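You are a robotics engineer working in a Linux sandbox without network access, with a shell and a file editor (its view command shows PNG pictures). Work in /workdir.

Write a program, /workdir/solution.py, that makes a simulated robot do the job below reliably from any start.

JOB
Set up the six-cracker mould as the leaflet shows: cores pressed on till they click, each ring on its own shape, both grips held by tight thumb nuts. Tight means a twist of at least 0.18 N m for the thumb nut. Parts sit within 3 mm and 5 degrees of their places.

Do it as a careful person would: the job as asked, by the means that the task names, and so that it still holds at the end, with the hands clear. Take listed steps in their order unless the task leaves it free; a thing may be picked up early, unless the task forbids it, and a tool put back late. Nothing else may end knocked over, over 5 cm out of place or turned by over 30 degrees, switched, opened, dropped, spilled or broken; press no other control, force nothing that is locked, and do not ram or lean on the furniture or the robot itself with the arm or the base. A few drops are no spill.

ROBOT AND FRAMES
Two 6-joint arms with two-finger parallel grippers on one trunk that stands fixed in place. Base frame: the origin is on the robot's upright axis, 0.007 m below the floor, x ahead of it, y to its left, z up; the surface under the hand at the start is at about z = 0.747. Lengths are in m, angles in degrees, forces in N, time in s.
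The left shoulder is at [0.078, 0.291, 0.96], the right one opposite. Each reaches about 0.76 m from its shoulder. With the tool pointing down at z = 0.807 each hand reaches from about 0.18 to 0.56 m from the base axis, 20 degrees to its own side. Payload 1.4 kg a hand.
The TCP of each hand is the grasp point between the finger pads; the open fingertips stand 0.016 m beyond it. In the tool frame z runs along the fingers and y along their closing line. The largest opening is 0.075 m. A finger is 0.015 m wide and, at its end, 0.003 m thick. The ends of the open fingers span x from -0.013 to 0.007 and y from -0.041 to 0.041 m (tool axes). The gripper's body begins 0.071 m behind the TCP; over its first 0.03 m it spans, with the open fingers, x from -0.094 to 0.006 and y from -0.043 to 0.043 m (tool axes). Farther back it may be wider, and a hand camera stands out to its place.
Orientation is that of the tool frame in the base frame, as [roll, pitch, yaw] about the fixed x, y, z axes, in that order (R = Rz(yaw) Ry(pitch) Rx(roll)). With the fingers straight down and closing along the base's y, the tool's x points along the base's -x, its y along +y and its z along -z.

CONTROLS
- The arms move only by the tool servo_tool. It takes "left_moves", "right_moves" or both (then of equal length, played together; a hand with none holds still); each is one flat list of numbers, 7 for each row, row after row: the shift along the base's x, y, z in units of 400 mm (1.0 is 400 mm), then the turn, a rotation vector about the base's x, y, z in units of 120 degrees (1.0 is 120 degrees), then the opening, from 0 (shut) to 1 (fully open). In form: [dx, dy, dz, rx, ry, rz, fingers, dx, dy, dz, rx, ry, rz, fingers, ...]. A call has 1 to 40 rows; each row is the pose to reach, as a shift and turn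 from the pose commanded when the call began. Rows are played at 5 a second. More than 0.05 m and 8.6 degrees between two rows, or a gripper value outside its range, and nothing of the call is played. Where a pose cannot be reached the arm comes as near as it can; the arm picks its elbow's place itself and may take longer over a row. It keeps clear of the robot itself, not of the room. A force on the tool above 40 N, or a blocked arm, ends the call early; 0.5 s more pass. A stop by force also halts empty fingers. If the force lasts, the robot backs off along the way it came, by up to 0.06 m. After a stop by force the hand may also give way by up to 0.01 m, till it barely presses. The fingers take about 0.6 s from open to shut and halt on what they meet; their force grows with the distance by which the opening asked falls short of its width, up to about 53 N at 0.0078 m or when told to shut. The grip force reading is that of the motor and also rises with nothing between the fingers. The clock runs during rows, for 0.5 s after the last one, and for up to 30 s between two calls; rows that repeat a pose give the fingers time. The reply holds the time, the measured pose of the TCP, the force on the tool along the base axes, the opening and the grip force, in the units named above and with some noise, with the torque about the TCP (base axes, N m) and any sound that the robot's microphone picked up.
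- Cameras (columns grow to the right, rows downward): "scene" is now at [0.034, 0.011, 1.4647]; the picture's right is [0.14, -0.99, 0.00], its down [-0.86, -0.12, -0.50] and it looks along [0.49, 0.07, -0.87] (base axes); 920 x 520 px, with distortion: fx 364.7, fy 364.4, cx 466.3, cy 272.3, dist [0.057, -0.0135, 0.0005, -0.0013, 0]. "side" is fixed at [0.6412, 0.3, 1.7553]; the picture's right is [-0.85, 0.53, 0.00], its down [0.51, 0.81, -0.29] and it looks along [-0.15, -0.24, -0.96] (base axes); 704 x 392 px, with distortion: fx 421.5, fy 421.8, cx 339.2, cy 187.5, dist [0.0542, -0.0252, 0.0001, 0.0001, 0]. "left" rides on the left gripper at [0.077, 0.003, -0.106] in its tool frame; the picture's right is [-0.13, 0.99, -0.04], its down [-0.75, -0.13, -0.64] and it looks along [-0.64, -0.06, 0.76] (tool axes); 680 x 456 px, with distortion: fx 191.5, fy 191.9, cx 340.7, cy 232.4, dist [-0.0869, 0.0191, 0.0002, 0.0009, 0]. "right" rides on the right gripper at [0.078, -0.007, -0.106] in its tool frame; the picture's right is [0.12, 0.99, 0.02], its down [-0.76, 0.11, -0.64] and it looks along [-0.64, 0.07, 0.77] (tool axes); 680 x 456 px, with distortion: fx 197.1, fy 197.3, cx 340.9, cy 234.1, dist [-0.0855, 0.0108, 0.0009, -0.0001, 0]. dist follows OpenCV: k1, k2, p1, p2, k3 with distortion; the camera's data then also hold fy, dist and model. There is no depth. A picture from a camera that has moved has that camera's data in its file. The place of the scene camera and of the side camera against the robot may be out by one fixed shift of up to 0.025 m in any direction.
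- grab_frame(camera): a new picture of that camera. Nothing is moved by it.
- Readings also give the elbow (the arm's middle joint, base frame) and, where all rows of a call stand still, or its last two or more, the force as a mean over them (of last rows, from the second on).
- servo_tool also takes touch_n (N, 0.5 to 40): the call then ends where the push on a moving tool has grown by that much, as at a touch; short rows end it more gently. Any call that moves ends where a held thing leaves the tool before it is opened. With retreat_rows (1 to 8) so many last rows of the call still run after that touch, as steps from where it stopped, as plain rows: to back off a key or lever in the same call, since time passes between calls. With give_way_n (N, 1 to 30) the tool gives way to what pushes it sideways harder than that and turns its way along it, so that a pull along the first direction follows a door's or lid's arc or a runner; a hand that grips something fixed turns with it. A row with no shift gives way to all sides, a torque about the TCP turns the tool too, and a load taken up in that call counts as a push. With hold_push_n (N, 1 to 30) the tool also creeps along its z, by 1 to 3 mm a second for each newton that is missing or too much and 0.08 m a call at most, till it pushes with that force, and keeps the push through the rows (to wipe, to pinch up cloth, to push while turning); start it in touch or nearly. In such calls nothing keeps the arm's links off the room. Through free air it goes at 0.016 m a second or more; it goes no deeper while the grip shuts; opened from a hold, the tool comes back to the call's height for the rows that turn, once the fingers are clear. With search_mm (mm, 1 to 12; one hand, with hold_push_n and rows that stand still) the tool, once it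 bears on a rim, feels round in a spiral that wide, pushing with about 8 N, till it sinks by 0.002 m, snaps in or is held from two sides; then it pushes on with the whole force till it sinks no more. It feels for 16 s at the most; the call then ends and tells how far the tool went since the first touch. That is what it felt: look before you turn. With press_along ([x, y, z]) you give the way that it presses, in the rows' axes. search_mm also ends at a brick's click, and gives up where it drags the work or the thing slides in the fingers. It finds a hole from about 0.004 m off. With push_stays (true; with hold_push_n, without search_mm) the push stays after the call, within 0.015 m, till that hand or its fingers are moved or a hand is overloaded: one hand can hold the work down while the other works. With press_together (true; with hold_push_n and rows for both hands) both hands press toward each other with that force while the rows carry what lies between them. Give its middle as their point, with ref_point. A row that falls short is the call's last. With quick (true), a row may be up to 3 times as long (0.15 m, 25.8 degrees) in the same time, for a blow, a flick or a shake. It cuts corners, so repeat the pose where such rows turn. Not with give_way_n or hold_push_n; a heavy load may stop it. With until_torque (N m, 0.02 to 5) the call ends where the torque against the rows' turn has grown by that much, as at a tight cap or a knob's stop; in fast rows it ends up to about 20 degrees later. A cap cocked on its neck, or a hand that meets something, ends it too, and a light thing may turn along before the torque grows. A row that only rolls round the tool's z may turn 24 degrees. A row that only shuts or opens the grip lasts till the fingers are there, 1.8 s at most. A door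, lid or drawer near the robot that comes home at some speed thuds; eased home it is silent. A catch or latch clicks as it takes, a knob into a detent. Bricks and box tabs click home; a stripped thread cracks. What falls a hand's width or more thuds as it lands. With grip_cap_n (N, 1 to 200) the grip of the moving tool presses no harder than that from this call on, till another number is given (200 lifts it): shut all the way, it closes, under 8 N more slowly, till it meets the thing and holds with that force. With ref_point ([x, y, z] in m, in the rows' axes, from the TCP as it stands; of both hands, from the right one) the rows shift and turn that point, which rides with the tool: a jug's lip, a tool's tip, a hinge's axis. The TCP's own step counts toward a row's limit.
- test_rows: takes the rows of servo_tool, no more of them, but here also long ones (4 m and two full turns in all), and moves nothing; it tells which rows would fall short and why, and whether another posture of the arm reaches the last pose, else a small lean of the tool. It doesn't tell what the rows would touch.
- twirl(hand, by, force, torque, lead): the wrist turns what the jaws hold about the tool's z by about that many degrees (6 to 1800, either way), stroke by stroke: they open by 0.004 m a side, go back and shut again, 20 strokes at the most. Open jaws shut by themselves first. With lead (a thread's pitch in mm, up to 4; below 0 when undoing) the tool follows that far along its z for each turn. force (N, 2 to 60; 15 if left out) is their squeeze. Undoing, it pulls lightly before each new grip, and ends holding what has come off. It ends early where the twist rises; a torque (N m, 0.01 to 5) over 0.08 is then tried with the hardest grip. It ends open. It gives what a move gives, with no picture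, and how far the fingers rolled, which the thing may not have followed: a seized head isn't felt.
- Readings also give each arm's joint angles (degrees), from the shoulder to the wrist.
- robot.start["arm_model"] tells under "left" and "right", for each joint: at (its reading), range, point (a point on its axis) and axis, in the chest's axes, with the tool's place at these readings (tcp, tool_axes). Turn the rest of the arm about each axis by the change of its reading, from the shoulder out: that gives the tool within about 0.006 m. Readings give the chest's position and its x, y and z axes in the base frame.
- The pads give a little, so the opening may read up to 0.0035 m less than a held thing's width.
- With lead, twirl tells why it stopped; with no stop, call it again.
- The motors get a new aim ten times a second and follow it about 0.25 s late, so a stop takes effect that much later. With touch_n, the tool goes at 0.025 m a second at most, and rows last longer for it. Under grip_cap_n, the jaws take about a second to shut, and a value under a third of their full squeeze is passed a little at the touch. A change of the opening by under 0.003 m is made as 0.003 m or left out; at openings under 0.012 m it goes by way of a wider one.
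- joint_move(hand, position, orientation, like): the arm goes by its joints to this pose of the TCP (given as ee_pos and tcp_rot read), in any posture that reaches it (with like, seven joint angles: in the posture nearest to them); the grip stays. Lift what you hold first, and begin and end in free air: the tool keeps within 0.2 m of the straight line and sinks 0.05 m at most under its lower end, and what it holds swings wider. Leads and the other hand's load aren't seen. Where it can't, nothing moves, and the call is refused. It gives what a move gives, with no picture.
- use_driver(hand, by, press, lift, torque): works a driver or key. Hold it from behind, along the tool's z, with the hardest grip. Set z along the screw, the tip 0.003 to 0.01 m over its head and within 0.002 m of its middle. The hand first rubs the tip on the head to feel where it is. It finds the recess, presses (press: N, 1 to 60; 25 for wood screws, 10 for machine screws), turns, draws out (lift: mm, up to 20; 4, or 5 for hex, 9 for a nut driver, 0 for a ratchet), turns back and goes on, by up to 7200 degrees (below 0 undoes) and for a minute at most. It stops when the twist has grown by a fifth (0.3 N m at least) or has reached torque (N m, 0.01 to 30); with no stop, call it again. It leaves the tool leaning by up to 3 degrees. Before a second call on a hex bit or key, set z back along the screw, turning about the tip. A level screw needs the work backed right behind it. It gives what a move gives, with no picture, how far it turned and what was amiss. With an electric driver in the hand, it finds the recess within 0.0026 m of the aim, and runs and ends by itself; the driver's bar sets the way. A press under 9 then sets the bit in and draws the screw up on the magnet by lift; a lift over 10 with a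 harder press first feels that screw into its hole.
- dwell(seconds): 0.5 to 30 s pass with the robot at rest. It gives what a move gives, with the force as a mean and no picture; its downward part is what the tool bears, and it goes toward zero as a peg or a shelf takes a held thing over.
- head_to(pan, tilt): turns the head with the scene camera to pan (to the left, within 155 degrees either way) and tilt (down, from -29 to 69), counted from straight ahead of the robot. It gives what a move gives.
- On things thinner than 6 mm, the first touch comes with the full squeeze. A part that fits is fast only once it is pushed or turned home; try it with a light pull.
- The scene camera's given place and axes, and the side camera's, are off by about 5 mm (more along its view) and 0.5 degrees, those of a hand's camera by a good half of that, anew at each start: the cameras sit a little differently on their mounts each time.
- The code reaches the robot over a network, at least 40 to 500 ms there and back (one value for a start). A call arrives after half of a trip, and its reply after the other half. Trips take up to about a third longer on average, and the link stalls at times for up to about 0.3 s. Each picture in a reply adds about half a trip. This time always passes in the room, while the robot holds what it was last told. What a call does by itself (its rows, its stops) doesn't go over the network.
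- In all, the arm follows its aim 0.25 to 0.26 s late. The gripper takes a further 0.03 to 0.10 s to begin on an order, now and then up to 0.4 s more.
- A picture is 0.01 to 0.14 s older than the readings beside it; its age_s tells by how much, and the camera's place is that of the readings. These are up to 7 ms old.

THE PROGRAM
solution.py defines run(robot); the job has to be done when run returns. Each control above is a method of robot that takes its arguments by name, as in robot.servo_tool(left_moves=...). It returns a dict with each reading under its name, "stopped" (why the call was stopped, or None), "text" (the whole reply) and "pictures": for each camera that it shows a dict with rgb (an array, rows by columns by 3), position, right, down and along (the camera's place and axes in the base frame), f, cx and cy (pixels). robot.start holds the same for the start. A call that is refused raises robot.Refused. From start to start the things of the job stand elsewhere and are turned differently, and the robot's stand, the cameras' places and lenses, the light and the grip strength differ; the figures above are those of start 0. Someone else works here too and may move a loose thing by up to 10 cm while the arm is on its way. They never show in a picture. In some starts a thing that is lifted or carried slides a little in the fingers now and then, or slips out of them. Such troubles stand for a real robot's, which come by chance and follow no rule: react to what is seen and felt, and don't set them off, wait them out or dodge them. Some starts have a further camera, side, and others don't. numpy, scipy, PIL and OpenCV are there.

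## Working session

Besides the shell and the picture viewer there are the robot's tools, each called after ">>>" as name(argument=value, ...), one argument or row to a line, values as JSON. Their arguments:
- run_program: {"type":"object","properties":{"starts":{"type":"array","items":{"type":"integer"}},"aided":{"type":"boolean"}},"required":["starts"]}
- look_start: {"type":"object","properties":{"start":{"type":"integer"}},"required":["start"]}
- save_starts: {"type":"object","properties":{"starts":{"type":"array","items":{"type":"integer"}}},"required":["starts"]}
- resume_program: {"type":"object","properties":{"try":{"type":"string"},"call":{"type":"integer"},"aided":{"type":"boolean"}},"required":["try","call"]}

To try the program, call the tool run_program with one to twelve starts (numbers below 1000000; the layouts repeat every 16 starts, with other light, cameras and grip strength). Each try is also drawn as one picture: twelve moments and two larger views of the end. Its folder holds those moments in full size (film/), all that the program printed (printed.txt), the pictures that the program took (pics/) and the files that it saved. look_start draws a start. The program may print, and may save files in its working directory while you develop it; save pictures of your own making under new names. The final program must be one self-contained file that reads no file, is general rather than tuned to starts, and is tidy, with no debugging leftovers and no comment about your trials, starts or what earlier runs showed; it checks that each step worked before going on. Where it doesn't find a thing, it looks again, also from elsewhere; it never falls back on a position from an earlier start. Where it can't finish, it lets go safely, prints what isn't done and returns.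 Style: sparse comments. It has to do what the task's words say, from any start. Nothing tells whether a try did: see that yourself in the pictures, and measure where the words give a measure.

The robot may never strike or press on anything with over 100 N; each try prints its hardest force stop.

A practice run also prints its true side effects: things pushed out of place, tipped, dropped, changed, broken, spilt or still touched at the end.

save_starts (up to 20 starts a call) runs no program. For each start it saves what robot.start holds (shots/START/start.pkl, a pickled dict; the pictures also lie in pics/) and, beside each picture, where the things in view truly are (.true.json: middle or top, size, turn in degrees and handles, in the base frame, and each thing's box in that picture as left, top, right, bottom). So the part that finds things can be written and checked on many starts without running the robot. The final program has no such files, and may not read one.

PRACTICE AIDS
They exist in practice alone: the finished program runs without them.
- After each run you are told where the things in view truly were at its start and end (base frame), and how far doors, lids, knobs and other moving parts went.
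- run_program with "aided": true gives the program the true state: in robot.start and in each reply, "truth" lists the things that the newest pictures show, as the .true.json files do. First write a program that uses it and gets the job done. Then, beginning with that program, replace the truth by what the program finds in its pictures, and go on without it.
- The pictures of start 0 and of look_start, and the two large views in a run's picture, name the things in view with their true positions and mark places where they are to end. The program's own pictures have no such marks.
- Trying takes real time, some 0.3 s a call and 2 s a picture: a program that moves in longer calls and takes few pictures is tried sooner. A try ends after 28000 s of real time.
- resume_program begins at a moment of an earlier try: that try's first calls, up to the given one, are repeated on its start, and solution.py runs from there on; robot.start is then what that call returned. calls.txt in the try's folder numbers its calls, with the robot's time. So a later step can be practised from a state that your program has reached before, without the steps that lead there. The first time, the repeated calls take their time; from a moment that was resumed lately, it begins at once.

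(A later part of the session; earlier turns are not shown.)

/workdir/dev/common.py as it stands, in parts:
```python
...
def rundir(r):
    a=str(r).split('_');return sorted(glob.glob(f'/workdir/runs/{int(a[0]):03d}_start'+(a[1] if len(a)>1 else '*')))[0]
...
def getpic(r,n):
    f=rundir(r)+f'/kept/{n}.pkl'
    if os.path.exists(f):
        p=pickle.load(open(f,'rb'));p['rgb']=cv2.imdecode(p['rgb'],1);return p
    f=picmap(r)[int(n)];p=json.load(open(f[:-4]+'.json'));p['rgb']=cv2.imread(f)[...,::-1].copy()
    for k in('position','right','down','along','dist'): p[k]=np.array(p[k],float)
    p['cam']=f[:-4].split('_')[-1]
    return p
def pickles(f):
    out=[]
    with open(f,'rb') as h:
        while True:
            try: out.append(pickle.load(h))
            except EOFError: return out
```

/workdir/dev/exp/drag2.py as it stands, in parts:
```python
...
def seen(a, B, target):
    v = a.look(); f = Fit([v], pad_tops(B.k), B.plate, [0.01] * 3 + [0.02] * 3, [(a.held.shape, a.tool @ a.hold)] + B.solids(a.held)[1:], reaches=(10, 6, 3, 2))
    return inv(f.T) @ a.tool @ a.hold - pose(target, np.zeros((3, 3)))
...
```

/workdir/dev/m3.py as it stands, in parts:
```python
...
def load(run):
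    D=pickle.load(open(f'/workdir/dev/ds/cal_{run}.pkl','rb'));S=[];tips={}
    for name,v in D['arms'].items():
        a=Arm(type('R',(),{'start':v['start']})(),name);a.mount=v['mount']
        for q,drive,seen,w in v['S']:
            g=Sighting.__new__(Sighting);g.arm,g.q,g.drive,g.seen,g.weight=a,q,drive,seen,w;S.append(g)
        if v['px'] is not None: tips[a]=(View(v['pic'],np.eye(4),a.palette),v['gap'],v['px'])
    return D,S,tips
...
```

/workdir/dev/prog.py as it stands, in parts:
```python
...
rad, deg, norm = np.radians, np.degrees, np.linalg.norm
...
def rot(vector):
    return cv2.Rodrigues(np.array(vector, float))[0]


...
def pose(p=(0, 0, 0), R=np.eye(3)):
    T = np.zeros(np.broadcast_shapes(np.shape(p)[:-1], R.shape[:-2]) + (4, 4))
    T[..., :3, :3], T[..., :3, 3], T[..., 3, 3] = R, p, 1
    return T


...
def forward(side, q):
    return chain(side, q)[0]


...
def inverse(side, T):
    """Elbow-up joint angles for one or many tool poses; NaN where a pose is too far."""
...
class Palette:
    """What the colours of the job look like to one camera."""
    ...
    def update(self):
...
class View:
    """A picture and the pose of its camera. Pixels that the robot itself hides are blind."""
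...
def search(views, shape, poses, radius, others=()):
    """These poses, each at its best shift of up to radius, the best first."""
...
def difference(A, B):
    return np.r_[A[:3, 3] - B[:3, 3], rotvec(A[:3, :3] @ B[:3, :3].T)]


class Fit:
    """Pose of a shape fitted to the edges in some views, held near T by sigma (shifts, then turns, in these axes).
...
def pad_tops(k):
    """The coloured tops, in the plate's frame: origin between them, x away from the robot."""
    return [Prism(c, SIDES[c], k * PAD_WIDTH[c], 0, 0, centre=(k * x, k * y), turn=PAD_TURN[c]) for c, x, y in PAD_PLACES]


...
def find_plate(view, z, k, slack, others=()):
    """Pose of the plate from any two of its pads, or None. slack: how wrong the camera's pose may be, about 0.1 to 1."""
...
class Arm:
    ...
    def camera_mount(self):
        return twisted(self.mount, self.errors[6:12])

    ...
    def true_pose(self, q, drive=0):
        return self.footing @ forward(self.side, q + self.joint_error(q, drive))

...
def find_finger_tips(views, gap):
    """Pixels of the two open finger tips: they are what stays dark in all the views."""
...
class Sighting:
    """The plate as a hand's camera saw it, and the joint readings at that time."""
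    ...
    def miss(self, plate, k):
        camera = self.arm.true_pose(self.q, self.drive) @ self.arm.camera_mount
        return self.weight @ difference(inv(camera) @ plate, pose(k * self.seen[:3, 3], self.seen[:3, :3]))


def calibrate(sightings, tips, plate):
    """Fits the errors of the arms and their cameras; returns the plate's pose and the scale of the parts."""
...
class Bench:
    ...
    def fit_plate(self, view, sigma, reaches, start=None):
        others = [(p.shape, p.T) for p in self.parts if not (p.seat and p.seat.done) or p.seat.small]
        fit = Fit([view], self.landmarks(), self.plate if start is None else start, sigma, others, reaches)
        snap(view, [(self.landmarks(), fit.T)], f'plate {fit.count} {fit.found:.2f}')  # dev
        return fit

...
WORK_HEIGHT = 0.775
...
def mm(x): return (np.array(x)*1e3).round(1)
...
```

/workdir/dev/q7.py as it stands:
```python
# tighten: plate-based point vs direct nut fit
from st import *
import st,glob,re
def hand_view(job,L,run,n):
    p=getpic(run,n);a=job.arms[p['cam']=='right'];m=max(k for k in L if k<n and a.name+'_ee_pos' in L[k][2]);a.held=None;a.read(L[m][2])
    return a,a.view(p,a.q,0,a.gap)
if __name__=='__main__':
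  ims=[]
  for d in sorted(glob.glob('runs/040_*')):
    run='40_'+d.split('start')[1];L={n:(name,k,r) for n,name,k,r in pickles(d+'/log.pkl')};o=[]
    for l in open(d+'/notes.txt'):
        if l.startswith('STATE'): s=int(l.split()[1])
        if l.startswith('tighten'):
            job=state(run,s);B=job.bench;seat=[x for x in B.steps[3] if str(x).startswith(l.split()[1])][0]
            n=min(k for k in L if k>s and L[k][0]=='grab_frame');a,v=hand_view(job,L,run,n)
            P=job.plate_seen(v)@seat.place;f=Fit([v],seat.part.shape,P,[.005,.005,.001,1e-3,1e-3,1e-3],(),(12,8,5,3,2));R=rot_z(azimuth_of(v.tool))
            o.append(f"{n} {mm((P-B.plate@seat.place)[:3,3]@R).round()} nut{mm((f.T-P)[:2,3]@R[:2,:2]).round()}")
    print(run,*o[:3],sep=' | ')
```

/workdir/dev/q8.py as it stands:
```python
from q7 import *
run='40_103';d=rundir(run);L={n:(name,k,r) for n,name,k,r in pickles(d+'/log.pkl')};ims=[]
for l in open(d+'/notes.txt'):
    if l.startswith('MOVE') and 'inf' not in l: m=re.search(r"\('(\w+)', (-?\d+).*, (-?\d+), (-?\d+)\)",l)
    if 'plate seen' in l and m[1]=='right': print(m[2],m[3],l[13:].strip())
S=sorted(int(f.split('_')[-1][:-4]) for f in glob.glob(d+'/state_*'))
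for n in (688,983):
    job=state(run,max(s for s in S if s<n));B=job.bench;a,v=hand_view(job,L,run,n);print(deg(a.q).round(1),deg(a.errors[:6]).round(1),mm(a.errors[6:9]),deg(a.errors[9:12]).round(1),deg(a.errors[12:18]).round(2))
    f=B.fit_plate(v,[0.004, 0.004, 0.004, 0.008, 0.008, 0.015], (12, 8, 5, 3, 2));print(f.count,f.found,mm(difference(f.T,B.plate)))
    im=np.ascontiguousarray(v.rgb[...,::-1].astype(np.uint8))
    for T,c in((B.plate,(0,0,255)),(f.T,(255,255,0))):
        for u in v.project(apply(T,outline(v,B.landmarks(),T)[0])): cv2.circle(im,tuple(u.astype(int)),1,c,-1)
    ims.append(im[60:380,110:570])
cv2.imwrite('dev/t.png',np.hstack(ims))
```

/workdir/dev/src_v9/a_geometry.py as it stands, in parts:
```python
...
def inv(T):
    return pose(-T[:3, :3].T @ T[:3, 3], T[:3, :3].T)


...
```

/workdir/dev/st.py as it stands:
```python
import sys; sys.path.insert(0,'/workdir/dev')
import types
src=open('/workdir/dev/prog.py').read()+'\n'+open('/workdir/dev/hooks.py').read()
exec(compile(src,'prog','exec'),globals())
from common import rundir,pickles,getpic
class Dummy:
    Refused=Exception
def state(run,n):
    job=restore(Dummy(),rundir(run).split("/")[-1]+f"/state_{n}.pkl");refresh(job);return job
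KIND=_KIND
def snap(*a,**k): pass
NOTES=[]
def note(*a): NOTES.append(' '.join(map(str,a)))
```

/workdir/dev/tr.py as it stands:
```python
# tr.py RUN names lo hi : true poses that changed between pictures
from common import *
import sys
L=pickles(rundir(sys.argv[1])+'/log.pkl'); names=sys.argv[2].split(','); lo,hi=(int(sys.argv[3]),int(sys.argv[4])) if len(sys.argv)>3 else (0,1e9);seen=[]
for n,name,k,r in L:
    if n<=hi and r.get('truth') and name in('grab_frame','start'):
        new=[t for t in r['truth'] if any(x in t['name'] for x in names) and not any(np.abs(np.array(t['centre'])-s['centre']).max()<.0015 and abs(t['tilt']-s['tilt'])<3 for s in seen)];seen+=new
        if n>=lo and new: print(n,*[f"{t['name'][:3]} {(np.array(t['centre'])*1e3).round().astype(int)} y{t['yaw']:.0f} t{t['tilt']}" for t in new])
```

```bash
cd /workdir && cat dev/src/g_plan.py
```

```text
# ---------------------------------------------------------------- choosing grasps and places

LEANS = rad(np.arange(0, 51, 5))
AZIMUTHS = rad(np.arange(0, 360, 15))
PLAY = np.array([0.010, 0.0065, 0.004])
Move = namedtuple("Move", "cost arm part lean pick place seat by_ends", defaults=[None] * 7)
NO_MOVE = Move(np.inf)


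def cheapest(moves):
    return min(moves, key=lambda move: move.cost, default=NO_MOVE)


def hand_points(arm, opening):
    """Points on the hand, each with the room it needs below and beside it."""
    rows = []
    for back in (0, 0.004, 0.008, 0.013, 0.019, 0.027, 0.037, 0.047, 0.057, 0.064, 0.069, 0.071, 0.082):
        rear, outer = -np.interp(back, (0, 0.057, 0.066, 0.071), (0.004, 0.057, 0.073, 0.095)), opening / 2 + 0.003 + 0.26 * back
        for x, y in ((0.007, opening / 2), (rear, opening / 2), (0.007, outer), (rear / 2, outer), (rear, outer)):
            rows += [(x, side * y, 0.015 - back, 0.05 * back, 0.07 * back) for side in (-1, 1)]
    rows += [(x, y, -0.071, 0.005, 0.008) for x in (-0.094, -0.07, 0.006) for y in np.linspace(-0.043, 0.043, 5)]
    rows += [(x, y, -0.1, 0.005, 0.008) for x in (-0.094, 0.006) for y in (-0.043, 0, 0.043)]
    for lens in (arm.mount[:3, 3], (0.075, 0, -0.114)):
        rows += [(*lens, 0.015, 0.011), (*lens, 0.008, 0.018)]
    return np.array(rows + [(*-TOOL, 0.055, 0.045)])


def tip_drop(lean):
    """How far the finger tips reach below the pinch."""
    return 0.007 * np.cos(lean) + 0.006 * abs(np.sin(lean))


class Room:
    """For any point over the bench, how far it is sideways from the nearest thing that reaches its height.

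    One part may be left out. Where a hand sees that part sunk into the board, it sees all round it as much lower."""

    def __init__(self, bench, but=None):
        heights = bench.relief(but)
        self.corner, self.levels = bench.corner, np.unique(heights[::2, ::2])
        cells = (cv2.distanceTransform((heights <= z).astype(np.uint8), cv2.DIST_L2, 5) for z in (0, *self.levels))
        self.fields = np.array([cv2.convertScaleAbs(np.minimum(distances, 85), alpha=3) for distances in cells])
        if but:
            self.levels -= np.clip(bench.level(but.middle) + 0.0005 - but.points[:, 2].min(), 0, 0.004)

    def free(self, X, below=0.0):
        i, j = np.moveaxis(np.clip((X - self.corner)[..., :2] / MAP_CELL + 0.5, 0, MAP_SIZE - 1).astype(int), -1, 0)
        return (self.fields[np.searchsorted(self.levels, X[..., 2] - below), i, j] / 3 - 0.5) * MAP_CELL

    def clearance(self, T, points):
        return (self.free(apply(T, points[:, :3]), points[:, 3]) - points[:, 4]).min(-1)

    def rate(self, arm, T, width):
        """The cost of each hand pose round something of this width, infinite where it won't do, and the opening to use."""
        openings = np.clip(width + 2 * PLAY, 0, FULL_GAP)
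        costs, reached = np.full(T.shape[:-2] + PLAY.shape, np.inf), arm.spare(T) > rad(1.5)
        for i, opening in enumerate(openings):
            room, spare = np.minimum(self.clearance(T[reached], hand_points(arm, opening)), PLAY[i]), arm.spare(T[reached], opening)
            cost = 3 * (1 - room / PLAY[0]) ** 4 + 5 * np.maximum(1 - room / 0.003, 0) + 2 * np.maximum(1 - spare / rad(14), 0) ** 2
            costs[..., i][reached] = np.where((room > 0) & (spare > rad(1.5)), cost, np.inf)
        return costs.min(-1), openings[costs.argmin(-1)]


def lean_cost(lean):
    return ((lean - rad(20)) / rad(30)) ** 2


def vagueness(arm, part, lean, T):
    """A hand that leans far sees poorly what it holds, and a stretched arm comes to rest far off its aim."""
    return 1.5 * max((lean - rad(29 if part.kind == "nut" else 35)) / rad(7), 0) ** 2 + 4 * max(1 - arm.spare(T) / rad(8), 0)


def grasps(part, T, leans, by_ends=False):
    """Hand poses, by lean and azimuth, that take a part at pose T. A lying one is first taken towards its lower end."""
    leans, along = np.reshape(leans, (-1, 1)), angle_of(T[:, 2])
    if abs(T[2, 2]) >= 0.5:
        level = T if T[2, 2] > 0 else T @ pose(R=rot_x(np.pi))
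        short = part.overhang + 0.003 * (part.kind in SIDES) * (leans[..., None] > rad(47))
        return level @ hand_pose(part.pinch - short * heading(part.azimuths), part.azimuths, leans)
    point = T[:3, 3] + np.maximum(tip_drop(leans) + 0.0012 - part.half_width, 0)[..., None] * UP
    if by_ends:
        off = np.array([(0, 0, 0.0015), (0, 0.004, 0.0015), (0, -0.004, 0.0015), (0, 0, 0.009)] * 2) @ rot_z(-along)
        return hand_pose(point + off, along + np.repeat([np.pi / 2, -np.pi / 2], 4), leans)
    return hand_pose(point + 0.002 * T[:3, 2], along + np.array([np.pi, 0]), leans)


def round_nut(point, azimuth, lean):
    """Hand poses for turning a nut. It sits well ahead in the pads, for a hard twist rolls it backwards."""
    return hand_pose(point - 0.003 * heading(azimuth), azimuth, lean)


class Planner:
    """The ways to move one part, as things lie now. It is not put down near a part that is to be shunned."""

    def __init__(self, bench, hands, part, shunned=None):
        self.bench, self.hands, self.part, self.shunned, self.room = bench, hands, part, shunned, Room(bench, part)
        xs, ys = (np.arange(margin - half, half - 0.02, 0.016) for half, margin in zip(bench.board_half, (0.06, 0.024)))
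        spots = apply(bench.board, list(itertools.product(xs, ys, [0])))
        around = self.space(spots) - part.half_width
        good = (around > 0.011) & (norm((spots - part.middle)[:, :2], axis=1) > 0.02 * (part.failures > 0))
        self.spots = spots[good]
        self.spot_costs = 2 * np.maximum(1 - around[good] / 0.045, 0) ** 2 + norm(self.spots - part.middle, axis=1)
        self.whim, self.rated = np.random.default_rng(part.failures), {}

    def space(self, X):
        """The free board round these points."""
        space = np.minimum(self.room.free(X + 0.003 * UP), self.bench.inset(X))
        return np.minimum(space, norm(X - self.shunned.middle, axis=-1) - self.shunned.half_width - 0.04) if self.shunned else space

    def rate(self, arm, T, by_ends=False):
        """After failures some chance enters, so that another way gets tried."""
        costs = self.room.rate(arm, T, self.part.width(by_ends))[0]
        return costs + 0.5 * min(self.part.failures, 3) * self.whim.random(costs.shape)

    def best_by_lean(self, arm, T, leans):
        poses = grasps(self.part, T, leans)
        ahead = poses[..., 1, 1] * np.cos(arm.bearing(T[:3, 3])) - poses[..., 0, 1] * np.sin(arm.bearing(T[:3, 3]))
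        costs = self.rate(arm, poses) + 0.3 * (1 - ahead)
        return costs.min(1), poses[np.arange(len(poses)), costs.argmin(1)]

    def seatings(self, seats):
        """For each arm and lean, the best way into one of the seats, as yet without a pick."""
        part = self.part
        for arm in self.hands:
            ways = [(*self.best_by_lean(arm, self.bench.plate @ seat.place, LEANS), seat) for seat in seats]
            for i, lean in enumerate(LEANS):
                move = cheapest(Move(costs[i] + lean_cost(lean) + vagueness(arm, part, lean, places[i]) + norm(places[i, :3, 3] - part.middle),
                                     arm, part, lean, None, places[i], seat) for costs, places, seat in ways)
                if move.cost < np.inf:
                    yield move

    def to_seat(self, seats):
        moves = []
        for move in self.seatings(seats):
            (cost,), (pick,) = self.best_by_lean(move.arm, self.part.T, move.lean)
            moves.append(move._replace(cost=move.cost + cost, pick=pick))
        return cheapest(moves)

    def spot_poses(self, lean, lying):
        height = max(tip_drop(lean) + 0.0012, self.part.half_width) if lying else self.part.half_height + self.part.pinch[2]
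        return hand_pose(self.spots[:, None] + height * UP, AZIMUTHS, lean)

    def rate_spots(self, arm, lean, lying, by_ends=False):
        key = (arm, lean, lying, by_ends)
        if key not in self.rated:
            self.rated[key] = self.rate(arm, self.spot_poses(lean, lying), by_ends)
        return self.rated[key]

    def handiness(self, seats):
        """For each spot and azimuth, the cost of bringing the upright part from there into a seat."""
        seatings = sorted(self.seatings(seats), key=lambda move: move.cost)
        takers = [move for arm in self.hands for move in [m for m in seatings if m.arm is arm][:2]]
        takers = takers or [Move(0, arm, lean=rad(40)) for arm in self.hands]
        costs = np.min([move.cost + self.rate_spots(move.arm, move.lean, False) for move in takers], 0)
        return np.min([np.roll(costs, int(round(a / AZIMUTHS[1])), 1) for a in self.part.azimuths], 0)

    def best_spot(self, arm, lean, lying, later=0, by_ends=False):
        costs = self.rate_spots(arm, lean, lying, by_ends) + later + self.spot_costs[:, None]
        if self.part.kind == "grip":
            axis = self.spots[:, None, None] + np.linspace(-0.055, 0.055, 7)[:, None] * heading(AZIMUTHS)[:, None]
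            costs[self.space(axis).min(-1) < 0.024] = np.inf
        return (costs.min(), self.spot_poses(lean, lying).reshape(-1, 4, 4)[costs.argmin()]) if costs.size else (np.inf, None)

    def to_spot(self, seats):
        """A move to a free spot on the board that leaves the part upright, or a step nearer to that."""
        later = np.minimum(self.handiness(seats), np.inf if seats and self.part.upright else 8)
        if self.part.lying:
            return cheapest(move for arm in self.hands for move in (*self.uprightings(arm, later), *self.turnings(arm, later)))
        moves, swing = [], rad(85 if self.part.kind == "nut" else 70)
        for arm in self.hands:
            leans = LEANS[[0, 2, 4, 6, 8, 9, 10]] if self.part.upright else rad([45, 50])
            for lean, cost, pick in zip(leans, *self.best_by_lean(arm, self.part.T, leans)):
                if cost < np.inf:
                    more, place = self.best_spot(arm, lean, False, later) if self.part.upright else self.best_spot(arm, lean - swing, True)
                    moves.append(Move(cost + more + lean_cost(lean), arm, self.part, lean, pick, place))
        return cheapest(moves)

    def put_aside(self, arm):
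        """Where to put down a part that is in the hand, so that it stands if that can be had."""
        axis = arm.hold[:3, 2]
        lean = np.arctan2(-axis[0], -axis[2])
        lying = not rad(-35) < lean < rad(55)
        cost, place = self.best_spot(arm, np.clip(wrap(lean + np.pi / 2, np.pi) if lying else lean, rad(-35), rad(50)), lying)
        return place if cost < np.inf else None

    def stroke(self, point):
        """The arm, lean and run of azimuths that turn a nut at this point farthest clockwise in one grip."""
        ways = []
        for arm, lean in itertools.product(self.hands, LEANS):
            azimuths = arm.bearing(point) + rad(np.arange(77, -78, -7))
            costs = self.room.rate(arm, round_nut(point, azimuths, lean), self.part.width())[0]
            for limit in (0.15, 0.5, 1.2):
                for first, last in np.nonzero(np.diff(np.r_[False, costs < limit, False]))[0].reshape(-1, 2):
                    worth = np.log(last - first) - limit - abs(lean - rad(15)) + 0.2 * self.part.failures * self.whim.random()
                    ways += [(worth, arm, lean, azimuths[first:last])] * int(last - first > 6)
        if not ways:
            raise Trouble("there is no room to turn a nut")
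        return max(ways, key=lambda way: way[0])[1:]

    def rakings(self, grip):
        """Ways to draw a ring nearer with a grip that is held by one end and slopes into it. Their place is the hand's path."""
        ring, source = self.part, Planner(self.bench, self.hands, grip)
        rim = self.bench.level(ring.points).max() + 2 * ring.half_height
        for arm, lean in itertools.product(self.hands, LEANS[-4:]):
            (cost,), (pick,) = source.best_by_lean(arm, grip.T, lean)
            end = apply(inv(pick), grip.middle + grip.body.offsets[0] * heading(azimuth_of(pick)) - grip.half_height * UP)
            for turn, slope, short in itertools.product((-20, -10, 0, 10, 20), (7, 11, 15), (0, 0.007, 0.014)) if cost < np.inf else []:
                azimuth = arm.bearing(ring.middle) + rad(turn)
                run = -np.arange(0, 0.07, 0.003)[:, None] * heading(azimuth)
                run = run[:max(np.logical_and.accumulate(self.room.free(ring.middle + run, 0.003) > ring.body.radius).sum(), 9)]
                T = hand_pose(np.zeros(3), azimuth, lean - rad(slope))
                path = shifted(T, np.r_[ring.middle[:2], rim - 0.012] - short * heading(azimuth) - apply(T, end) + run)
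                yield Move(cost + source.rate(arm, path).max() + 200 * short - slope / 4 - len(run) / 8, arm, grip, lean, pick, path)

    def uprightings(self, arm, later):
        """The hand swings a lying part most of the way up, and it rocks the rest."""
        leans = np.arange(-40, 56, 5)
        picks = grasps(self.part, self.part.T, rad(leans))
        stand = functools.cache(lambda lean: self.best_spot(arm, rad(lean), False, later))
        for ((i, flipped), cost), rest in itertools.product(np.ndenumerate(self.rate(arm, picks)), (0, 5, 10, 15, 20)):
            lean = leans[i] + (90 - rest) * (1 if flipped else -1)
            if cost < np.inf and -40 <= lean <= 50:
                yield Move(cost + stand(lean)[0] + (rest / 14) ** 2, arm, self.part, rad(leans[i]), picks[i, flipped], stand(lean)[1])

    def turnings(self, arm, later):
        """A lying part, taken by its sides or by its ends, is laid where it can be stood up next."""
        steep = np.min([self.rate_spots(hand, rad(45), True) for hand in self.hands], 0) + later.min(initial=8) + 3
        for by_ends, lean in itertools.product((False, True), rad([-20, 0, 15, 30, 40])):
            picks = grasps(self.part, self.part.T, lean, by_ends)[0]
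            for pick, cost in zip(picks, self.rate(arm, picks, by_ends)):
                if cost < np.inf:
                    turn = azimuth_of(pick) - angle_of(-self.part.T[:, 2])
                    more, place = self.best_spot(arm, lean, True, np.roll(steep, round(turn / AZIMUTHS[1]), 1), by_ends)
                    off = norm(apply(pick, PINCH) - self.part.middle)
                    yield Move(cost + more + lean_cost(lean) / 4 + 150 * off, arm, self.part, lean, pick, place, None, by_ends)
```

```bash
cd /workdir && cat > dev/r2.py <<'E'
from st import *
L={n:(name,k,r) for n,name,k,r in pickles(rundir('40_103')+'/log.pkl')}
print(L[716][2]['text'][:500])
for n in list(range(710,732)):
    name,k,r=L[n];print(n,name,r.get('right_ee_pos'),r.get('right_joint angles'),r.get('right_contact_force'),r.get('right_torque'),r.get('right_finger_gap'))
E
python3 dev/r2.py; python3 dev/tr.py 40_103 'thumb nut' 680 1000 | tail -8; awk '/^tighten/{c++} c>=2' runs/040_start103/notes.txt | sed -E "s/\[ +/[/g; s/  +/ /g" | cut -c1-130 | grep -v -E "^(plate|STATE| align| locate| held| peck| grip)" | tail -42 | cut -c1-100
```

```text
t: 1347.2
left_ee_pos: [0.3522, 0.3255, 1.1291]
left_tcp_rot: [179.9, 41.1, -175.0]
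left_contact_force: [-0.5, -0.8, -0.2]
left_torque: [-0.01, 0.01, 0.03]
left_finger_gap: 0.0453
left_gripper_force: 0.1
left_joint angles: [-4.9, -15.5, 0.0, 89.6, 64.8, 90.1, 0.1]
left_elbow: [0.01, 0.2961, 1.2138]
right_ee_pos: [0.5716, -0.0988, 0.8123]
right_tcp_rot: [175.8, 29.2, 163.7]
right_contact_force: [1.8, 0.6, 0.6]
right_torque: [0.1, -0.02, -0.04]
right_finger_gap: 0.0248
right_gripper_force: 33.1
ri
710 servo_tool [0.579, -0.0974, 0.811] [18.2, 65.6, 0.0, 42.5, 57.7, 65.8, -68.9] [-6.6, -1.6, -0.3] [0.02, -0.03, -0.01] 0.0253
711 servo_tool [0.5783, -0.0896, 0.8102] [25.3, 66.6, 0.0, 40.7, 59.4, 114.8, 74.9] [-6.0, -4.4, -0.1] [-0.08, 0.11, 0.05] 0.0253
712 servo_tool [0.5793, -0.0904, 0.8115] [25.2, 66.6, 0.0, 40.5, 59.5, 114.9, 74.9] [6.5, 3.5, 1.6] [0.05, 0.05, 0.0] 0.0253
713 servo_tool [0.579, -0.0904, 0.8105] [25.2, 66.6, 0.0, 40.6, 59.5, 114.9, 74.9] [4.4, 1.9, 0.5] [0.0, 0.01, 0.02] 0.0403
714 servo_tool [0.5749, -0.0983, 0.811] [18.2, 65.4, 0.0, 42.7, 58.6, 65.8, -69.1] [-12.7, -3.0, -0.7] [-0.01, -0.08, -0.02] 0.0403
715 servo_tool [0.5789, -0.0974, 0.8112] [18.2, 65.5, 0.0, 42.7, 57.6, 65.8, -69.2] [-7.1, -1.9, 0.4] [-0.06, -0.06, 0.0] 0.0248
716 servo_tool [0.5716, -0.0988, 0.8123] [23.3, 54.3, 0.0, 65.4, 34.6, 104.7, 35.1] [1.8, 0.6, 0.6] [0.1, -0.02, -0.04] 0.0248
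717 joint_move [0.5718, -0.0996, 0.8123] [23.2, 54.3, 0.0, 65.4, 34.6, 104.8, 35.2] [-0.2, 0.1, -0.1] [0.14, -0.13, 0.02] 0.0248
718 servo_tool [0.572, -0.0999, 0.8126] [23.2, 54.2, 0.0, 65.4, 34.6, 104.7, 35.2] [6.3, 3.1, -1.3] [0.09, 0.02, 0.0] 0.0248
719 servo_tool [0.572, -0.1001, 0.8123] [23.2, 54.3, 0.0, 65.3, 34.6, 104.8, 35.2] [0.6, 0.9, 1.1] [0.01, 0.0, 0.03] 0.0407
720 servo_tool [0.5705, -0.0948, 0.815] [20.2, 52.7, 0.0, 68.2, 30.5, 78.9, -21.2] [-9.5, -3.6, 0.0] [-0.03, -0.02, -0.04] 0.0407
721 servo_tool [0.5743, -0.0977, 0.8156] [19.9, 52.7, 0.0, 68.2, 29.9, 79.1, -21.9] [-2.3, -0.4, 0.2] [-0.09, -0.06, -0.03] 0.0244
722 servo_tool [0.5744, -0.0972, 0.8168] [20.1, 52.4, 0.0, 68.6, 29.4, 80.6, -18.5] [6.6, 1.1, 0.7] [0.0, 0.08, 0.06] 0.0244
723 servo_tool [0.5745, -0.0974, 0.8169] [20.3, 52.2, 0.0, 68.9, 28.9, 81.8, -15.8] [4.6, 1.4, 0.0] [-0.02, 0.03, 0.1] 0.0244
724 servo_tool [0.5745, -0.0976, 0.8167] [20.4, 52.1, 0.0, 69.3, 28.4, 83.2, -12.9] [5.9, 1.1, 0.6] [-0.01, 0.0, 0.04] 0.0244
725 servo_tool [0.5746, -0.0976, 0.8168] [20.6, 52.0, 0.0, 69.4, 28.1, 84.6, -9.8] [4.1, 1.0, 0.8] [0.08, -0.01, 0.11] 0.0244
726 servo_tool [0.5746, -0.0979, 0.8167] [20.8, 51.7, 0.0, 70.1, 27.4, 85.9, -6.9] [5.2, 0.6, -0.3] [0.05, 0.04, 0.12] 0.0244
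727 servo_tool [0.5748, -0.0982, 0.8171] [20.9, 51.6, 0.0, 70.1, 27.3, 87.3, -3.9] [8.6, 2.7, -0.6] [0.01, 0.12, 0.08] 0.0244
728 servo_tool [0.5751, -0.099, 0.8163] [20.8, 51.8, 0.0, 70.1, 27.3, 87.3, -4.1] [-0.7, -0.3, -0.4] [0.06, 0.03, 0.07] 0.0244
729 servo_tool [0.5751, -0.0989, 0.8164] [20.8, 51.7, 0.0, 70.1, 27.3, 87.3, -4.0] [-2.0, -0.3, -0.3] [-0.02, -0.04, -0.01] 0.0403
730 servo_tool [0.5751, -0.0985, 0.8107] [18.1, 65.8, 0.0, 42.0, 59.0, 65.6, -69.0] [-9.4, -3.0, -0.7] [-0.04, -0.02, -0.01] 0.0403
731 servo_tool [0.5791, -0.0979, 0.8115] [18.1, 65.5, 0.0, 42.5, 57.8, 65.8, -69.1] [6.4, 1.6, 1.3] [-0.1, 0.3, 0.02] 0.0246
976 thu [ 568 -114  788] y-140 t0
 twists [0.] 0.08 []
 stroke 1086 746.0 [9.3 -0.1 0.5] twist -0.02 stopped in row 11 
 twists [0. 0.12] 0.08 []
 stroke 1099 807.0 [11.6 1.4 2.7] twist 0.03 stopped in row 10 
TROUBLE 1104 stopped in row 3 (right hand): the held thing left the tool; the commanded pose is now 
snap failed need at least one array to concatenate
tighten right nut right 30.0 [91. -49.]
 stroke 1118 60.0 [12.5 3.4 5. ] twist -0.05 stopped in row 10 
 twists [0. -0.14] 0.08 []
 stroke 1131 124.0 [10.1 0.5 3.7] twist 0.06 stopped in row 11 
 twists [0. -0.11 -0.03] 0.08 []
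 stroke 1145 187.0 [12.3 2.5 5. ] twist -0.01 stopped in row 11 
 twists [0. -0.19 0. ] 0.08 []
 stroke 1159 250.0 [9. 1.7 3.4] twist 0.0 stopped in row 11 
 twists [0. 0.24] 0.08 []
 stroke 1172 314.0 [12.4 2.3 5.3] twist -0.03 stopped in row 11 
 twists [0. 0.29 -0.03] 0.08 []
 stroke 1186 383.0 [15.5 -1.9 4.4] twist -0.02 stopped in row 11 
 twists [0. -0.12 0.02] 0.08 []
 stroke 1200 444.0 [12.4 2.7 4.7] twist 0.01 stopped in row 10 
TROUBLE 1205 stopped in row 3 (right hand): the held thing left the tool; the commanded pose is now 
snap failed need at least one array to concatenate
tighten right nut right 25.0 [91. -49.]
 stroke 1219 71.0 [15.6 -4.7 3.3] twist 0.0 stopped in row 12 
 twists [0. -0.11] 0.08 []
 stroke 1232 140.0 [14.7 -2.9 2.3] twist -0.01 stopped in row 11 
 twists [0. -0.12] 0.08 []
 stroke 1245 209.0 [10.3 -2.7 0.5] twist -0.04 stopped in row 11 
 twists [0. -0.05] 0.08 []
 stroke 1258 266.0 [8.9 -1.4 3.2] twist -0.06 stopped in row 11 
 twists [0.] 0.08 []
 stroke 1270 335.0 [12.9 -2.2 2.5] twist 0.04 stopped in row 11 
TROUBLE 1275 stopped in row 3 (right hand): the held thing left the tool; the commanded pose is now 
snap failed need at least one array to concatenate
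 at plate [0.3 -2.2 4.4]
slide 58.4 left 45.0 35.7 board [488.7 32.8]
 at plate [0.8 0.2 1. ]
slide 58.4 right 35.0 35.9 board [488.7 32.8]
 gone [50.5 2.1 1.1] [[-11.9, 0.1, 8.7], [-10.5, -3.0, 9.9]]
snap failed need at least one array to concatenate
drawn at end 16.6
END calls 1302 t 2423.3 real 3746 cpu 58 not done: ['right nut']
```

```bash
cd /workdir && python3 dev/q8.py
```

```text
20 35 [-0.   0.6  0.7  0.1  0.5 -0.9]
30 35 [ 3.8  7.1  2.  -0.9 -3.6 12.2]
25 65 [0.3 5.3 1.1 4.4 0.8 8.3]
20 5 [ 0.1 -0.7 -0.3  0.   0.1  2.8]
20 5 [  3.3   2.2   2.   -0.6 -11.7  10.1]
20 20 [ 1.4  1.8  1.4  1.2 -6.   7.3]
[ 16.   60.3  44.4  60.9 -27.8 -71.9] [-0.6  0.2 -1.   6.3  0.3 -2.2] [-3.2 -3.3  1. ] [-0.2 -0.2 -0.1] [-0.02  0.   -0.   -0.09 -0.03  0.03]
191 0.8925233632764871 [-0.1  8.7  3.1  6.6 -2.3 16.8]
[ 16.   59.8  45.8  60.5 -27.8 -72.2] [-0.6  0.2 -1.   6.3  0.3 -2.2] [-3.2 -3.3  1. ] [-0.2 -0.2 -0.1] [-0.02  0.   -0.   -0.09 -0.03  0.03]
187 0.8990384603066061 [-0.3  8.1  3.3  7.5 -0.7 20.9]
```

View /workdir/dev/t.png

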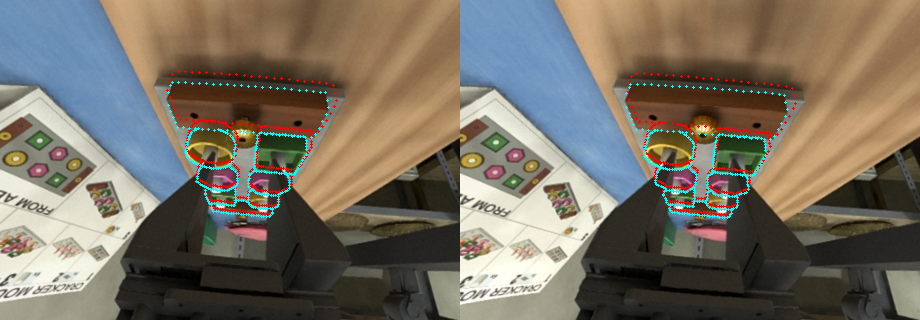

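```bash
cd /workdir && cat > dev/r3.py <<'E'
# plate-seen errors per arm + calibration vector
from q7 import *
for d in sorted(glob.glob('runs/040_*')+glob.glob('runs/037_start87')+glob.glob('runs/038_start87')+glob.glob('runs/034_start71')):
    run=f"{int(d[5:8])}_"+d.split('start')[1];E={'left':[],'right':[]}
    for l in open(d+'/notes.txt'):
        if l.startswith('MOVE') and 'inf' not in l: m=re.search(r"\('(\w+)'",l)
        if 'plate seen' in l: E[m[1]].append([float(x) for x in l.split('[')[1].split(']')[0].split()])
    S=sorted(int(f.split('_')[-1][:-4]) for f in glob.glob(d+'/state_*'));job=state(run,S[0])
    for a in job.hands:
        e=np.array(E[a.name]).reshape(-1,6)
        print(run,a.name[0],np.sqrt((e**2).mean(0))[[0,1,2,5]].round(1),deg(a.errors[:6]).round(1),mm(a.errors[24:27]).round(),deg(a.errors[27:29]).round(1))
E
python3 dev/r3.py 2>&1 | sed -E "s/\[ +/[/g; s/  +/ /g"
```

```text
/workdir/dev/r3.py:11: RuntimeWarning: Mean of empty slice.
 print(run,a.name[0],np.sqrt((e**2).mean(0))[[0,1,2,5]].round(1),deg(a.errors[:6]).round(1),mm(a.errors[24:27]).round(),deg(a.errors[27:29]).round(1))
numpy/_core/_methods.py:136: RuntimeWarning: invalid value encountered in divide
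 ret = um.true_divide(
34_71 l [0.9 1. 1.2 2. ] [-0.4 0.1 0.1 0.5 -1.1 -0.3] [2. 7. -2.] [0.3 -0.3]
34_71 r [3.8 7.8 1.7 17.8] [-0.7 0.4 -0.9 5.9 0.3 -2.4] [14. 6. -2.] [-0.2 0.5]
37_87 l [0.8 0.5 0.6 3.2] [-0.5 0.3 0.2 0.3 -1.1 -0.4] [1. 6. 1.] [0.3 -0.2]
37_87 r [2.3 3.8 0.7 9.8] [-0.8 0.1 -1.2 6.4 0.3 -2.3] [14. 8. -5.] [-0.4 0.4]
38_87 l [0.2 0.7 0.6 2.5] [-0.5 0.2 0.1 0.4 -1.2 -0.4] [2. 7. 0.] [0.4 -0.2]
38_87 r [3.3 2. 1.5 8.5] [-0.7 0.1 -1.2 6.5 0.3 -2.2] [14. 7. -5.] [-0.5 0.5]
40_100 l [0.6 0.3 0.5 2.2] [-0.7 0.2 -0. -1.2 -5.5 -2.1] [-1. 14. 1.] [0.5 -0.4]
40_100 r [0.9 1.4 0.6 2.8] [-1.1 -0. -0.2 3.8 1.7 4.3] [6. 10. -4.] [-0.4 -0.4]
40_101 l [0.6 0.6 1.5 1.3] [-0.4 0.2 0.2 0.2 0. 2.3] [3. 5. 0.] [0.2 -0.4]
40_101 r [1.4 2.1 3. 3. ] [0.1 -0. -0.1 -3.1 -0.1 -1. ] [-12. 4. -1.] [-0.2 -0.5]
40_103 l [0.6 0.6 1.2 2.7] [-0.5 0.2 0. 0.5 -1. -0.3] [2. 6. -1.] [0.3 -0.3]
40_103 r [2.1 3.8 1.4 8. ] [-0.6 0.2 -1. 6.3 0.3 -2.2] [15. 6. -4.] [-0.3 0.3]
40_105 l [0.6 1. 0.6 1.8] [-0.2 0.1 -0. -0.9 -0.5 -0.7] [-3. 0. 3.] [0.3 0.2]
40_105 r [0.6 1.3 0.6 1.5] [-0.1 -0. -0.1 -1.6 0.3 -0.5] [-7. -0. 2.] [-0.1 0.1]
40_106 l [1. 0.5 1.2 2.8] [-0.1 -0. 0.2 2.3 1.2 1. ] [8. -7. 0.] [-0. 0.3]
40_106 r [0.7 0.8 0.3 6.5] [0.6 -0.1 -0.2 3.6 1.4 -1.1] [10. -8. -4.] [-0.2 0.1]
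40_109 l [nan nan nan nan] [-0.3 0.1 0.1 2.5 0.3 -0.6] [5. -6. -1.] [0.3 -0.5]
40_109 r [0.7 0.8 0.6 1.1] [-0.1 0.3 -0. 2.5 -1.6 -2.7] [9. -6. -1.] [0. -0.4]
40_110 l [0.5 0.5 0.3 0.6] [-0.1 0.2 0. -0.2 1.1 5.5] [-2. 4. 1.] [0.1 -0.2]
40_110 r [nan nan nan nan] [-0.4 0.1 0.8 -6.6 -1.3 1.7] [-19. 4. 6.] [-0.6 -0.4]
40_111 l [0.6 0.4 0.9 2.4] [-0.2 -0. 0. -2.6 0.1 -3.7] [-9. -2. 1.] [0.1 -0. ]
40_111 r [1.2 1. 0.9 2.8] [-0.6 0.4 -0.4 4.2 -0.9 -4.5] [14. 3. -4.] [-0.1 -0.3]
40_96 l [0.4 0.2 0.6 1.2] [0.3 0.2 0.1 1.5 -1.1 0.1] [8. 5. -0.] [0.4 -0.5]
40_96 r [0.9 1.1 0.7 2.2] [0.4 0.1 -0.1 2.1 3.7 0.9] [3. 6. 0.] [-0.4 -0.2]
40_97 l [0.2 0.7 1. 0.9] [-0.1 0.1 0.2 0.3 -0.9 -5.5] [2. -1. -1.] [0.2 -0.1]
40_97 r [0.6 1. 1.4 2.9] [1.1 0.3 -0.1 2.2 4.1 -2.6] [9. 3. -0.] [0.3 -0.1]
40_98 l [0.6 0.4 0.3 1.9] [0.1 0.2 0.1 0.8 3.3 -2.6] [7. -9. -1.] [-0.3 -0.4]
40_99 l [0.5 0.7 0.6 1.4] [-0.4 -0.1 -0.1 2. -1.9 -1.1] [6. 9. -2.] [0.4 0. ]
40_99 r [0.9 0.8 1.1 3.7] [0.6 0.1 0.1 3.2 1.1 0.3] [10. 4. -3.] [-0. -0.4]
```

```bash
cd /workdir && cat > dev/r4.py <<'E'
# collects sightings (tour + later views) for calibration studies -> dev/ds/sg_RUN.pkl
from q7 import *
import pickle,os
def collect(run):
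    f=f'/workdir/dev/ds/sg_{run}.pkl'
    if os.path.exists(f): return pickle.load(open(f,'rb'))
    d=rundir(run);L={n:(name,k,r) for n,name,k,r in pickles(d+'/log.pkl')}
    S=sorted(int(f.split('_')[-1][:-4]) for f in glob.glob(d+'/state_*'));job=state(run,S[0]);k=job.bench.k
    G=[n for n in L if L[n][0]=='grab_frame'];end=[n for n in G if n>15 and L[n][1]['camera']=='scene'][0]
    D=dict(tour=[],later=[],tips={},plate=job.bench.plate,k=k,first=S[0]);V={}
    def drive(a,n):
        m=max(x for x in L if x<n and a.name+'_moves' in L[x][1]);mv=np.reshape(L[m][1][a.name+'_moves'],(-1,7))
        if len(mv)<2: return np.zeros(6)
        T=forward(a.side,a.q);P=pose(T[:3,3]+.4*(mv[-2,:3]-mv[-1,:3]),rot(rad(120*mv[-2,3:6]))@rot(rad(120*mv[-1,3:6])).T@T[:3,:3])
        return np.clip((a.q-inverse(a.side,P))/rad(.02),-1,1)
    loaded=S[0]
    for n in G:
        if L[n][1]['camera']=='scene' or n>720: continue
        s=max([x for x in S if x<n],default=S[0])
        if s!=loaded: job=state(run,s);loaded=s
        if n<end:
            for a in job.arms: a.palette=Palette()
        elif V and n<S[0]+3: job=state(run,s)
        a,v=hand_view(job,L,run,n)
        if n<end:
            V.setdefault(a.name,[]).append(v);fit=find_plate(v,WORK_HEIGHT,1,1)
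            if not fit: continue
            fit=Fit([v],pad_tops(1),fit.T,[1]*6,reaches=(2,2))
        else:
            if any(f'peck {n} ' in l or f'wiggle {n} ' in l for l in open(d+'/notes.txt')): continue
            B=job.bench;fit=B.fit_plate(v,[.01]*3+[.03]*3,(12,8,5,3,2,2))
            if fit.count<80 or fit.found<.6: continue
        g=Sighting(a,(0,a.q,np.nan_to_num(drive(a,n))),v,fit);g=dict(g.__dict__,arm=a.name,n=n,plate=job.bench.plate)
        D['tour' if n<end else 'later'].append(g)
    for nm,vs in V.items(): D['tips'][nm]=(getpic(run,min(n for n in G if L[n][1]['camera']==nm)),vs[0].T,find_finger_tips(vs,.0751))
    pickle.dump(D,open(f,'wb'));return D
if __name__=='__main__':
    for run in sys.argv[1:]: D=collect(run);print(run,len(D['tour']),len(D['later']))
E
time (python3 dev/r4.py 40_103 40_101 40_110 & python3 dev/r4.py 37_87 40_111 40_106; wait)
```

```text
40_103 22 84
40_101 21 84
40_110 24 56
37_87 22 77
40_111 21 94
40_106 22 77
real	0m36.135s
user	1m4.212s
sys	0m1.787s
```

```bash
cd /workdir && sed -n 60,164p dev/src/a_geometry.py | head -75; cat > dev/r5.py <<'E'
from r4 import *
import st
def load(run):
    D=collect(run);job=state(run,D['first']);A={a.name:a for a in job.arms}
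    def mk(g):
        s=Sighting.__new__(Sighting);s.__dict__.update(g,arm=A[g['arm']]);return s
    tips={A[n]:(View(p,T,Palette()),.0751,px) for n,(p,T,px) in D['tips'].items() if px is not None}
    return D,job,[mk(g) for g in D['tour']],[mk(g) for g in D['later']],tips
def err(s,plate=None,k=1):
    T=s.arm.true_pose(s.q,s.drive);P=T@s.arm.camera_mount@pose(k*s.seen[:3,3],s.seen[:3,:3]);plate=s.plate if plate is None else plate
    return difference(P@inv(plate)@T,T)
def report(job,later,tag):
    for a in job.hands:
        e=mm([err(s) for s in later if s.arm is a]);print(tag,a.name[0],np.sqrt((e**2).mean(0)).round(1),deg(a.errors[:6]).round(1),mm(a.errors[24:27]).round(),mm(a.errors[6:9]).round(1),mm((a.true_pose(a.first_q)-forward(a.side,a.first_q))[:3,3]).round())
if __name__=='__main__':
    D,job,tour,later,tips=load(sys.argv[1]);report(job,later,'run ')
    P,k=calibrate(tour,tips,D['plate']);report(job,later,'redo')
    for s in tour:
        if s.arm.name=='right': print(s.n,deg(s.q).round(),mm(err(s,P,k)).round(1),s.miss(P,k).round(1))
    for s in later[::2]:
        if s.arm.name=='right': print(s.n,deg(s.q).round(),mm(err(s)).round(1))
E
python3 dev/r5.py 40_103 | sed -E "s/\[ +/[/g; s/  +/ /g"
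```

```text
def wrap(a, period=2 * np.pi):
    return (a + period / 2) % period - period / 2


def heading(a):
    return rot_z(a)[..., 0]


def mesh(*axes):
    return [values.ravel() for values in np.meshgrid(*axes)]


def angle_of(v):
    return np.arctan2(v[1], v[0])


def yaw_of(T):
    return angle_of(T[:, 0])


def tilt_of(T):
    return np.arccos(np.clip(T[2, 2], -1, 1))


PINCH = np.array([0.001, 0, 0.008])


def hand_pose(point, azimuth, lean, roll=0.0):
    """The hand that pinches at a point: fingers leaning towards the azimuth, camera behind them. Takes arrays."""
    angles = np.stack(np.broadcast_arrays(azimuth, np.pi - lean, roll), -1)
    R = Rotation.from_euler("ZYZ", angles.reshape(-1, 3)).as_matrix().reshape(angles.shape + (3,))
    return pose(point - R @ PINCH, R)


def azimuth_of(T):
    return angle_of(T[:, 1]) - np.pi / 2


# ---------------------------------------------------------------- arm kinematics

JOINT_MIN = rad([-120, -45, 24, -87, -87, -117])
JOINT_MAX = rad([120, 115, 160, 87, 87, 117])
UPPER_ARM, FOREARM, WRIST = 0.264, np.array([-0.06, 0, 0.245]), 0.074
TOOL = np.array([0.044, 0, 0.1663])


TRUNK_CORNER = np.array([0.135, 0.402, 0.834])


def arm_root(side):
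    return np.array([0.06, -0.3 * side, 0.96])


def chain(side, q):
    """Tool pose, and the axis and a point of each joint, for one or many postures."""
    q = np.moveaxis(q, -1, 0)
    R = rot_z(side * q[0])
    points = [arm_root(side)]
    axes = [side * UP] + [R[..., 1]] * 3
    for link, angle in (([0.02, 0, 0], q[1]), ([0, 0, UPPER_ARM], q[2]), (FOREARM, q[3])):
        points.append(points[-1] + R @ link)
        R = R @ rot_y(angle)
    points += [points[-1] + WRIST * R[..., 2]] * 2
    axes.append(side * R[..., 0])
    R = R @ rot_x(side * q[4])
    axes.append(side * R[..., 2])
    R = R @ rot_z(side * q[5])
    return pose(points[-1] + R @ TOOL, R), axes, points


def forward(side, q):
    return chain(side, q)[0]


run l [1.5 1.2 0.9 4.3 3.6 3.7] [-0.5 0.2 0. 0.5 -1. -0.3] [2. 6. -1.] [3.9 -1.4 -1.8] [-1. 7. -1.]
run r [1.9 3.6 1.6 4.8 5.7 5.9] [-0.6 0.2 -1. 6.3 0.3 -2.2] [15. 6. -4.] [-3.2 -3.3 1. ] [0. -10. 2.]
redo l [1.5 1.2 0.9 4.3 3.5 3.6] [-0.5 0.2 0. 0.5 -1. -0.4] [2. 6. -1.] [3.8 -1.5 -1.8] [-1. 7. -1.]
redo r [1.9 3.4 1.6 4.8 5.8 5.9] [-0.5 0.2 -1. 6.4 0.3 -2.1] [15. 6. -5.] [-3.1 -3.2 0.8] [0. -10. 2.]
33 [33. 28. 85. 33. -0. 0.] [0.2 -0.6 0.4 -0.5 -0.9 -2.2] [1.3 -0.2 0.4 0.2 -0.2 -0.2]
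35 [33. 40. 77. 18. 0. 0.] [-0.7 -1.6 -0.4 -1.4 1. -2.5] [1.4 1.6 2.4 1. 0.2 -0.5]
37 [9. 45. 63. 54. -24. -32.] [-0.3 -0.6 0.9 -0.1 3.4 -2. ] [0.2 -0.2 0.7 -0.3 0.2 -1.1]
39 [21. 36. 79. 53. -8. -29.] [-1.6 -0.8 1.5 -1.2 1.4 -3. ] [-0.2 0.6 1.4 0.7 -0. -0.8]
43 [33. -2. 118. 30. -0. -0.] [-4.1 2.7 1.6 -7.4 -5.7 -8. ] [-0.4 -0.9 1.2 0.3 1.6 1. ]
45 [45. 30. 87. 49. 7. 29.] [-2.1 1. -1.5 -3.9 -4.5 -5.8] [0.4 1.5 0.3 1.9 1.5 0.3]
47 [53. 43. 67. 50. 22. 27.] [-1.5 -0.2 -0.7 1.6 -1.6 -4. ] [0.1 1.3 1.3 1.4 1.2 -1.1]
49 [31. 53. 52. 55. -0. 23.] [2.2 1. 0.7 2. -0.1 2.1] [-1.1 -2.8 -1.9 -2.2 -0.5 0.4]
51 [33. 53. 53. 73. -0. 0.] [-0.3 2.3 1.4 -2.2 7.5 4.3] [-3.5 0.1 0.2 -1.7 1. 0.5]
55 [30. 56. 48. 61. -2. -32.] [2.7 3. 0.4 0.7 3.2 4.7] [0.7 -3.8 -4.2 -4.4 -2.4 0.7]
87 [22. 42. 91. -2. 6. 11.] [0.1 -1.7 0. -6.2 -1.6 -1.8]
119 [29. 52. 67. 35. -3. -4.] [-0. 0.4 0.7 0.1 0.3 -1. ]
135 [33. 14. 127. 9. -20. -36.] [-1.1 4.7 -0.9 2.5 5.1 -4. ]
319 [26. 63. 48. 34. -6. -7.] [3.6 6.9 2. -0.7 -4.1 12. ]
370 [35. 58. 54. 41. -13. -26.] [0.3 4.7 1.2 5.8 0.3 8.4]
391 [30. 51. 64. 40. 8. 25.] [0. -0.8 -0.3 0.2 0. 2.9]
503 [33. 32. 97. 28. -17. -43.] [-2.1 2.1 -0.7 10.3 1.3 1.4]
509 [33. 36. 97. 28. -17. -43.] [-0.2 0.5 -0.5 8.7 4.8 -4. ]
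522 [20. 56. 59. 40. 1. 14.] [1.9 -1. 2.3 2.2 -7.3 0.5]
658 [12. 8. 137. 8. -22. -42.] [-2.4 0.1 0.6 0.1 5.9 -4.4]
662 [19. 9. 133. 12. 4. 21.] [1.7 -3. -0.7 -0.1 13.1 -0.6]
669 [18. 13. 133. 11. 3. 19.] [2.2 -1.7 -1. -1.7 2.9 -1.1]
683 [20. 52. 62. 40. -4. -0.] [0.6 -1.2 2.4 2.8 -6. -0.5]
```

```bash
cd /workdir && cat > dev/r6.py <<'E'
from r5 import *
for run in sys.argv[1:]:
    D,job,tour,later,tips=load(run);print(run)
    for s in later:
        if s.arm.name=='right' and s.q[2]<rad(95): print(s.n,deg(s.q).round(),s.drive.round()[[0,4]],mm(err(s)).round())
E
python3 dev/r6.py 40_103 37_87| sed -E "s/\[ +/[/g; s/  +/ /g; s/\.//g"
```

```text
40_103
87 [22 42 91 -2 6 11] [1 1] [0 -2 0 -6 -2 -2]
119 [29 52 67 35 -3 -4] [1 1] [0 1 1 0 0 -1]
130 [28 50 67 37 -7 -7] [-1 -1] [0 -2 2 1 4 -5]
310 [61 52 62 29 5 18] [1 1] [0 1 2 8 -1 -3]
319 [26 63 48 34 -6 -7] [1 1] [4 7 2 -1 -4 12]
329 [25 64 45 36 -10 -9] [-1 -1] [5 5 3 2 -2 10]
370 [35 58 54 41 -13 -26] [1 1] [0 5 1 6 1 8]
377 [35 60 53 41 -17 -28] [-1 -1] [2 3 3 5 3 5]
391 [30 51 64 40 8 25] [1 1] [0 -1 -0 0 0 3]
398 [29 51 68 37 3 23] [-1 -1] [0 -4 2 2 6 -3]
512 [22 56 57 42 5 17] [1 1] [2 2 2 -1 -14 9]
522 [20 56 59 40 1 14] [-1 -1] [2 -1 2 2 -7 2]
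672 [21 55 60 40 -0 2] [1 1] [1 2 1 1 -7 8]
683 [20 52 62 40 -4 -0] [-1 -1] [1 -1 2 3 -6 1]
688 [16 60 44 61 -28 -72] [0 0] [3 9 2 8 -5 17]
37_87
87 [22 42 92 -3 6 12] [1 1] [-0 -3 -0 -9 -1 -2]
174 [30 51 68 35 -3 -4] [1 1] [-0 -0 -0 -0 2 1]
188 [28 49 69 36 -7 -7] [-1 -1] [1 -4 1 2 4 -5]
309 [27 62 50 32 2 7] [1 1] [4 5 1 -2 -5 13]
320 [26 62 49 33 -1 5] [-1 -1] [5 2 2 -2 -3 9]
355 [36 65 39 53 -10 -26] [1 1] [3 8 1 6 -1 19]
362 [36 67 38 53 -14 -29] [-1 -1] [5 6 3 7 3 16]
376 [31 51 65 40 8 25] [1 1] [0 -2 -0 -0 1 4]
383 [29 51 67 38 3 23] [-1 -1] [1 -4 1 1 3 -3]
500 [22 56 58 42 5 17] [1 1] [2 1 0 -2 -8 5]
510 [21 55 60 39 1 14] [-1 -1] [2 -2 2 0 -5 0]
660 [21 56 59 40 -1 2] [1 1] [2 2 1 1 -6 10]
667 [20 53 58 42 -4 0] [-1 -1] [2 -1 2 2 -4 3]
674 [20 38 79 23 -5 -0] [1 -1] [-1 -2 -0 -2 -3 -0]
677 [23 44 86 15 3 9] [1 1] [-0 -2 -1 -3 -1 2]
680 [22 40 83 21 -1 6] [-1 -1] [0 -4 0 -2 -2 -3]
683 [20 46 79 21 -9 -12] [1 1] [-1 -1 -0 -1 -2 2]
```

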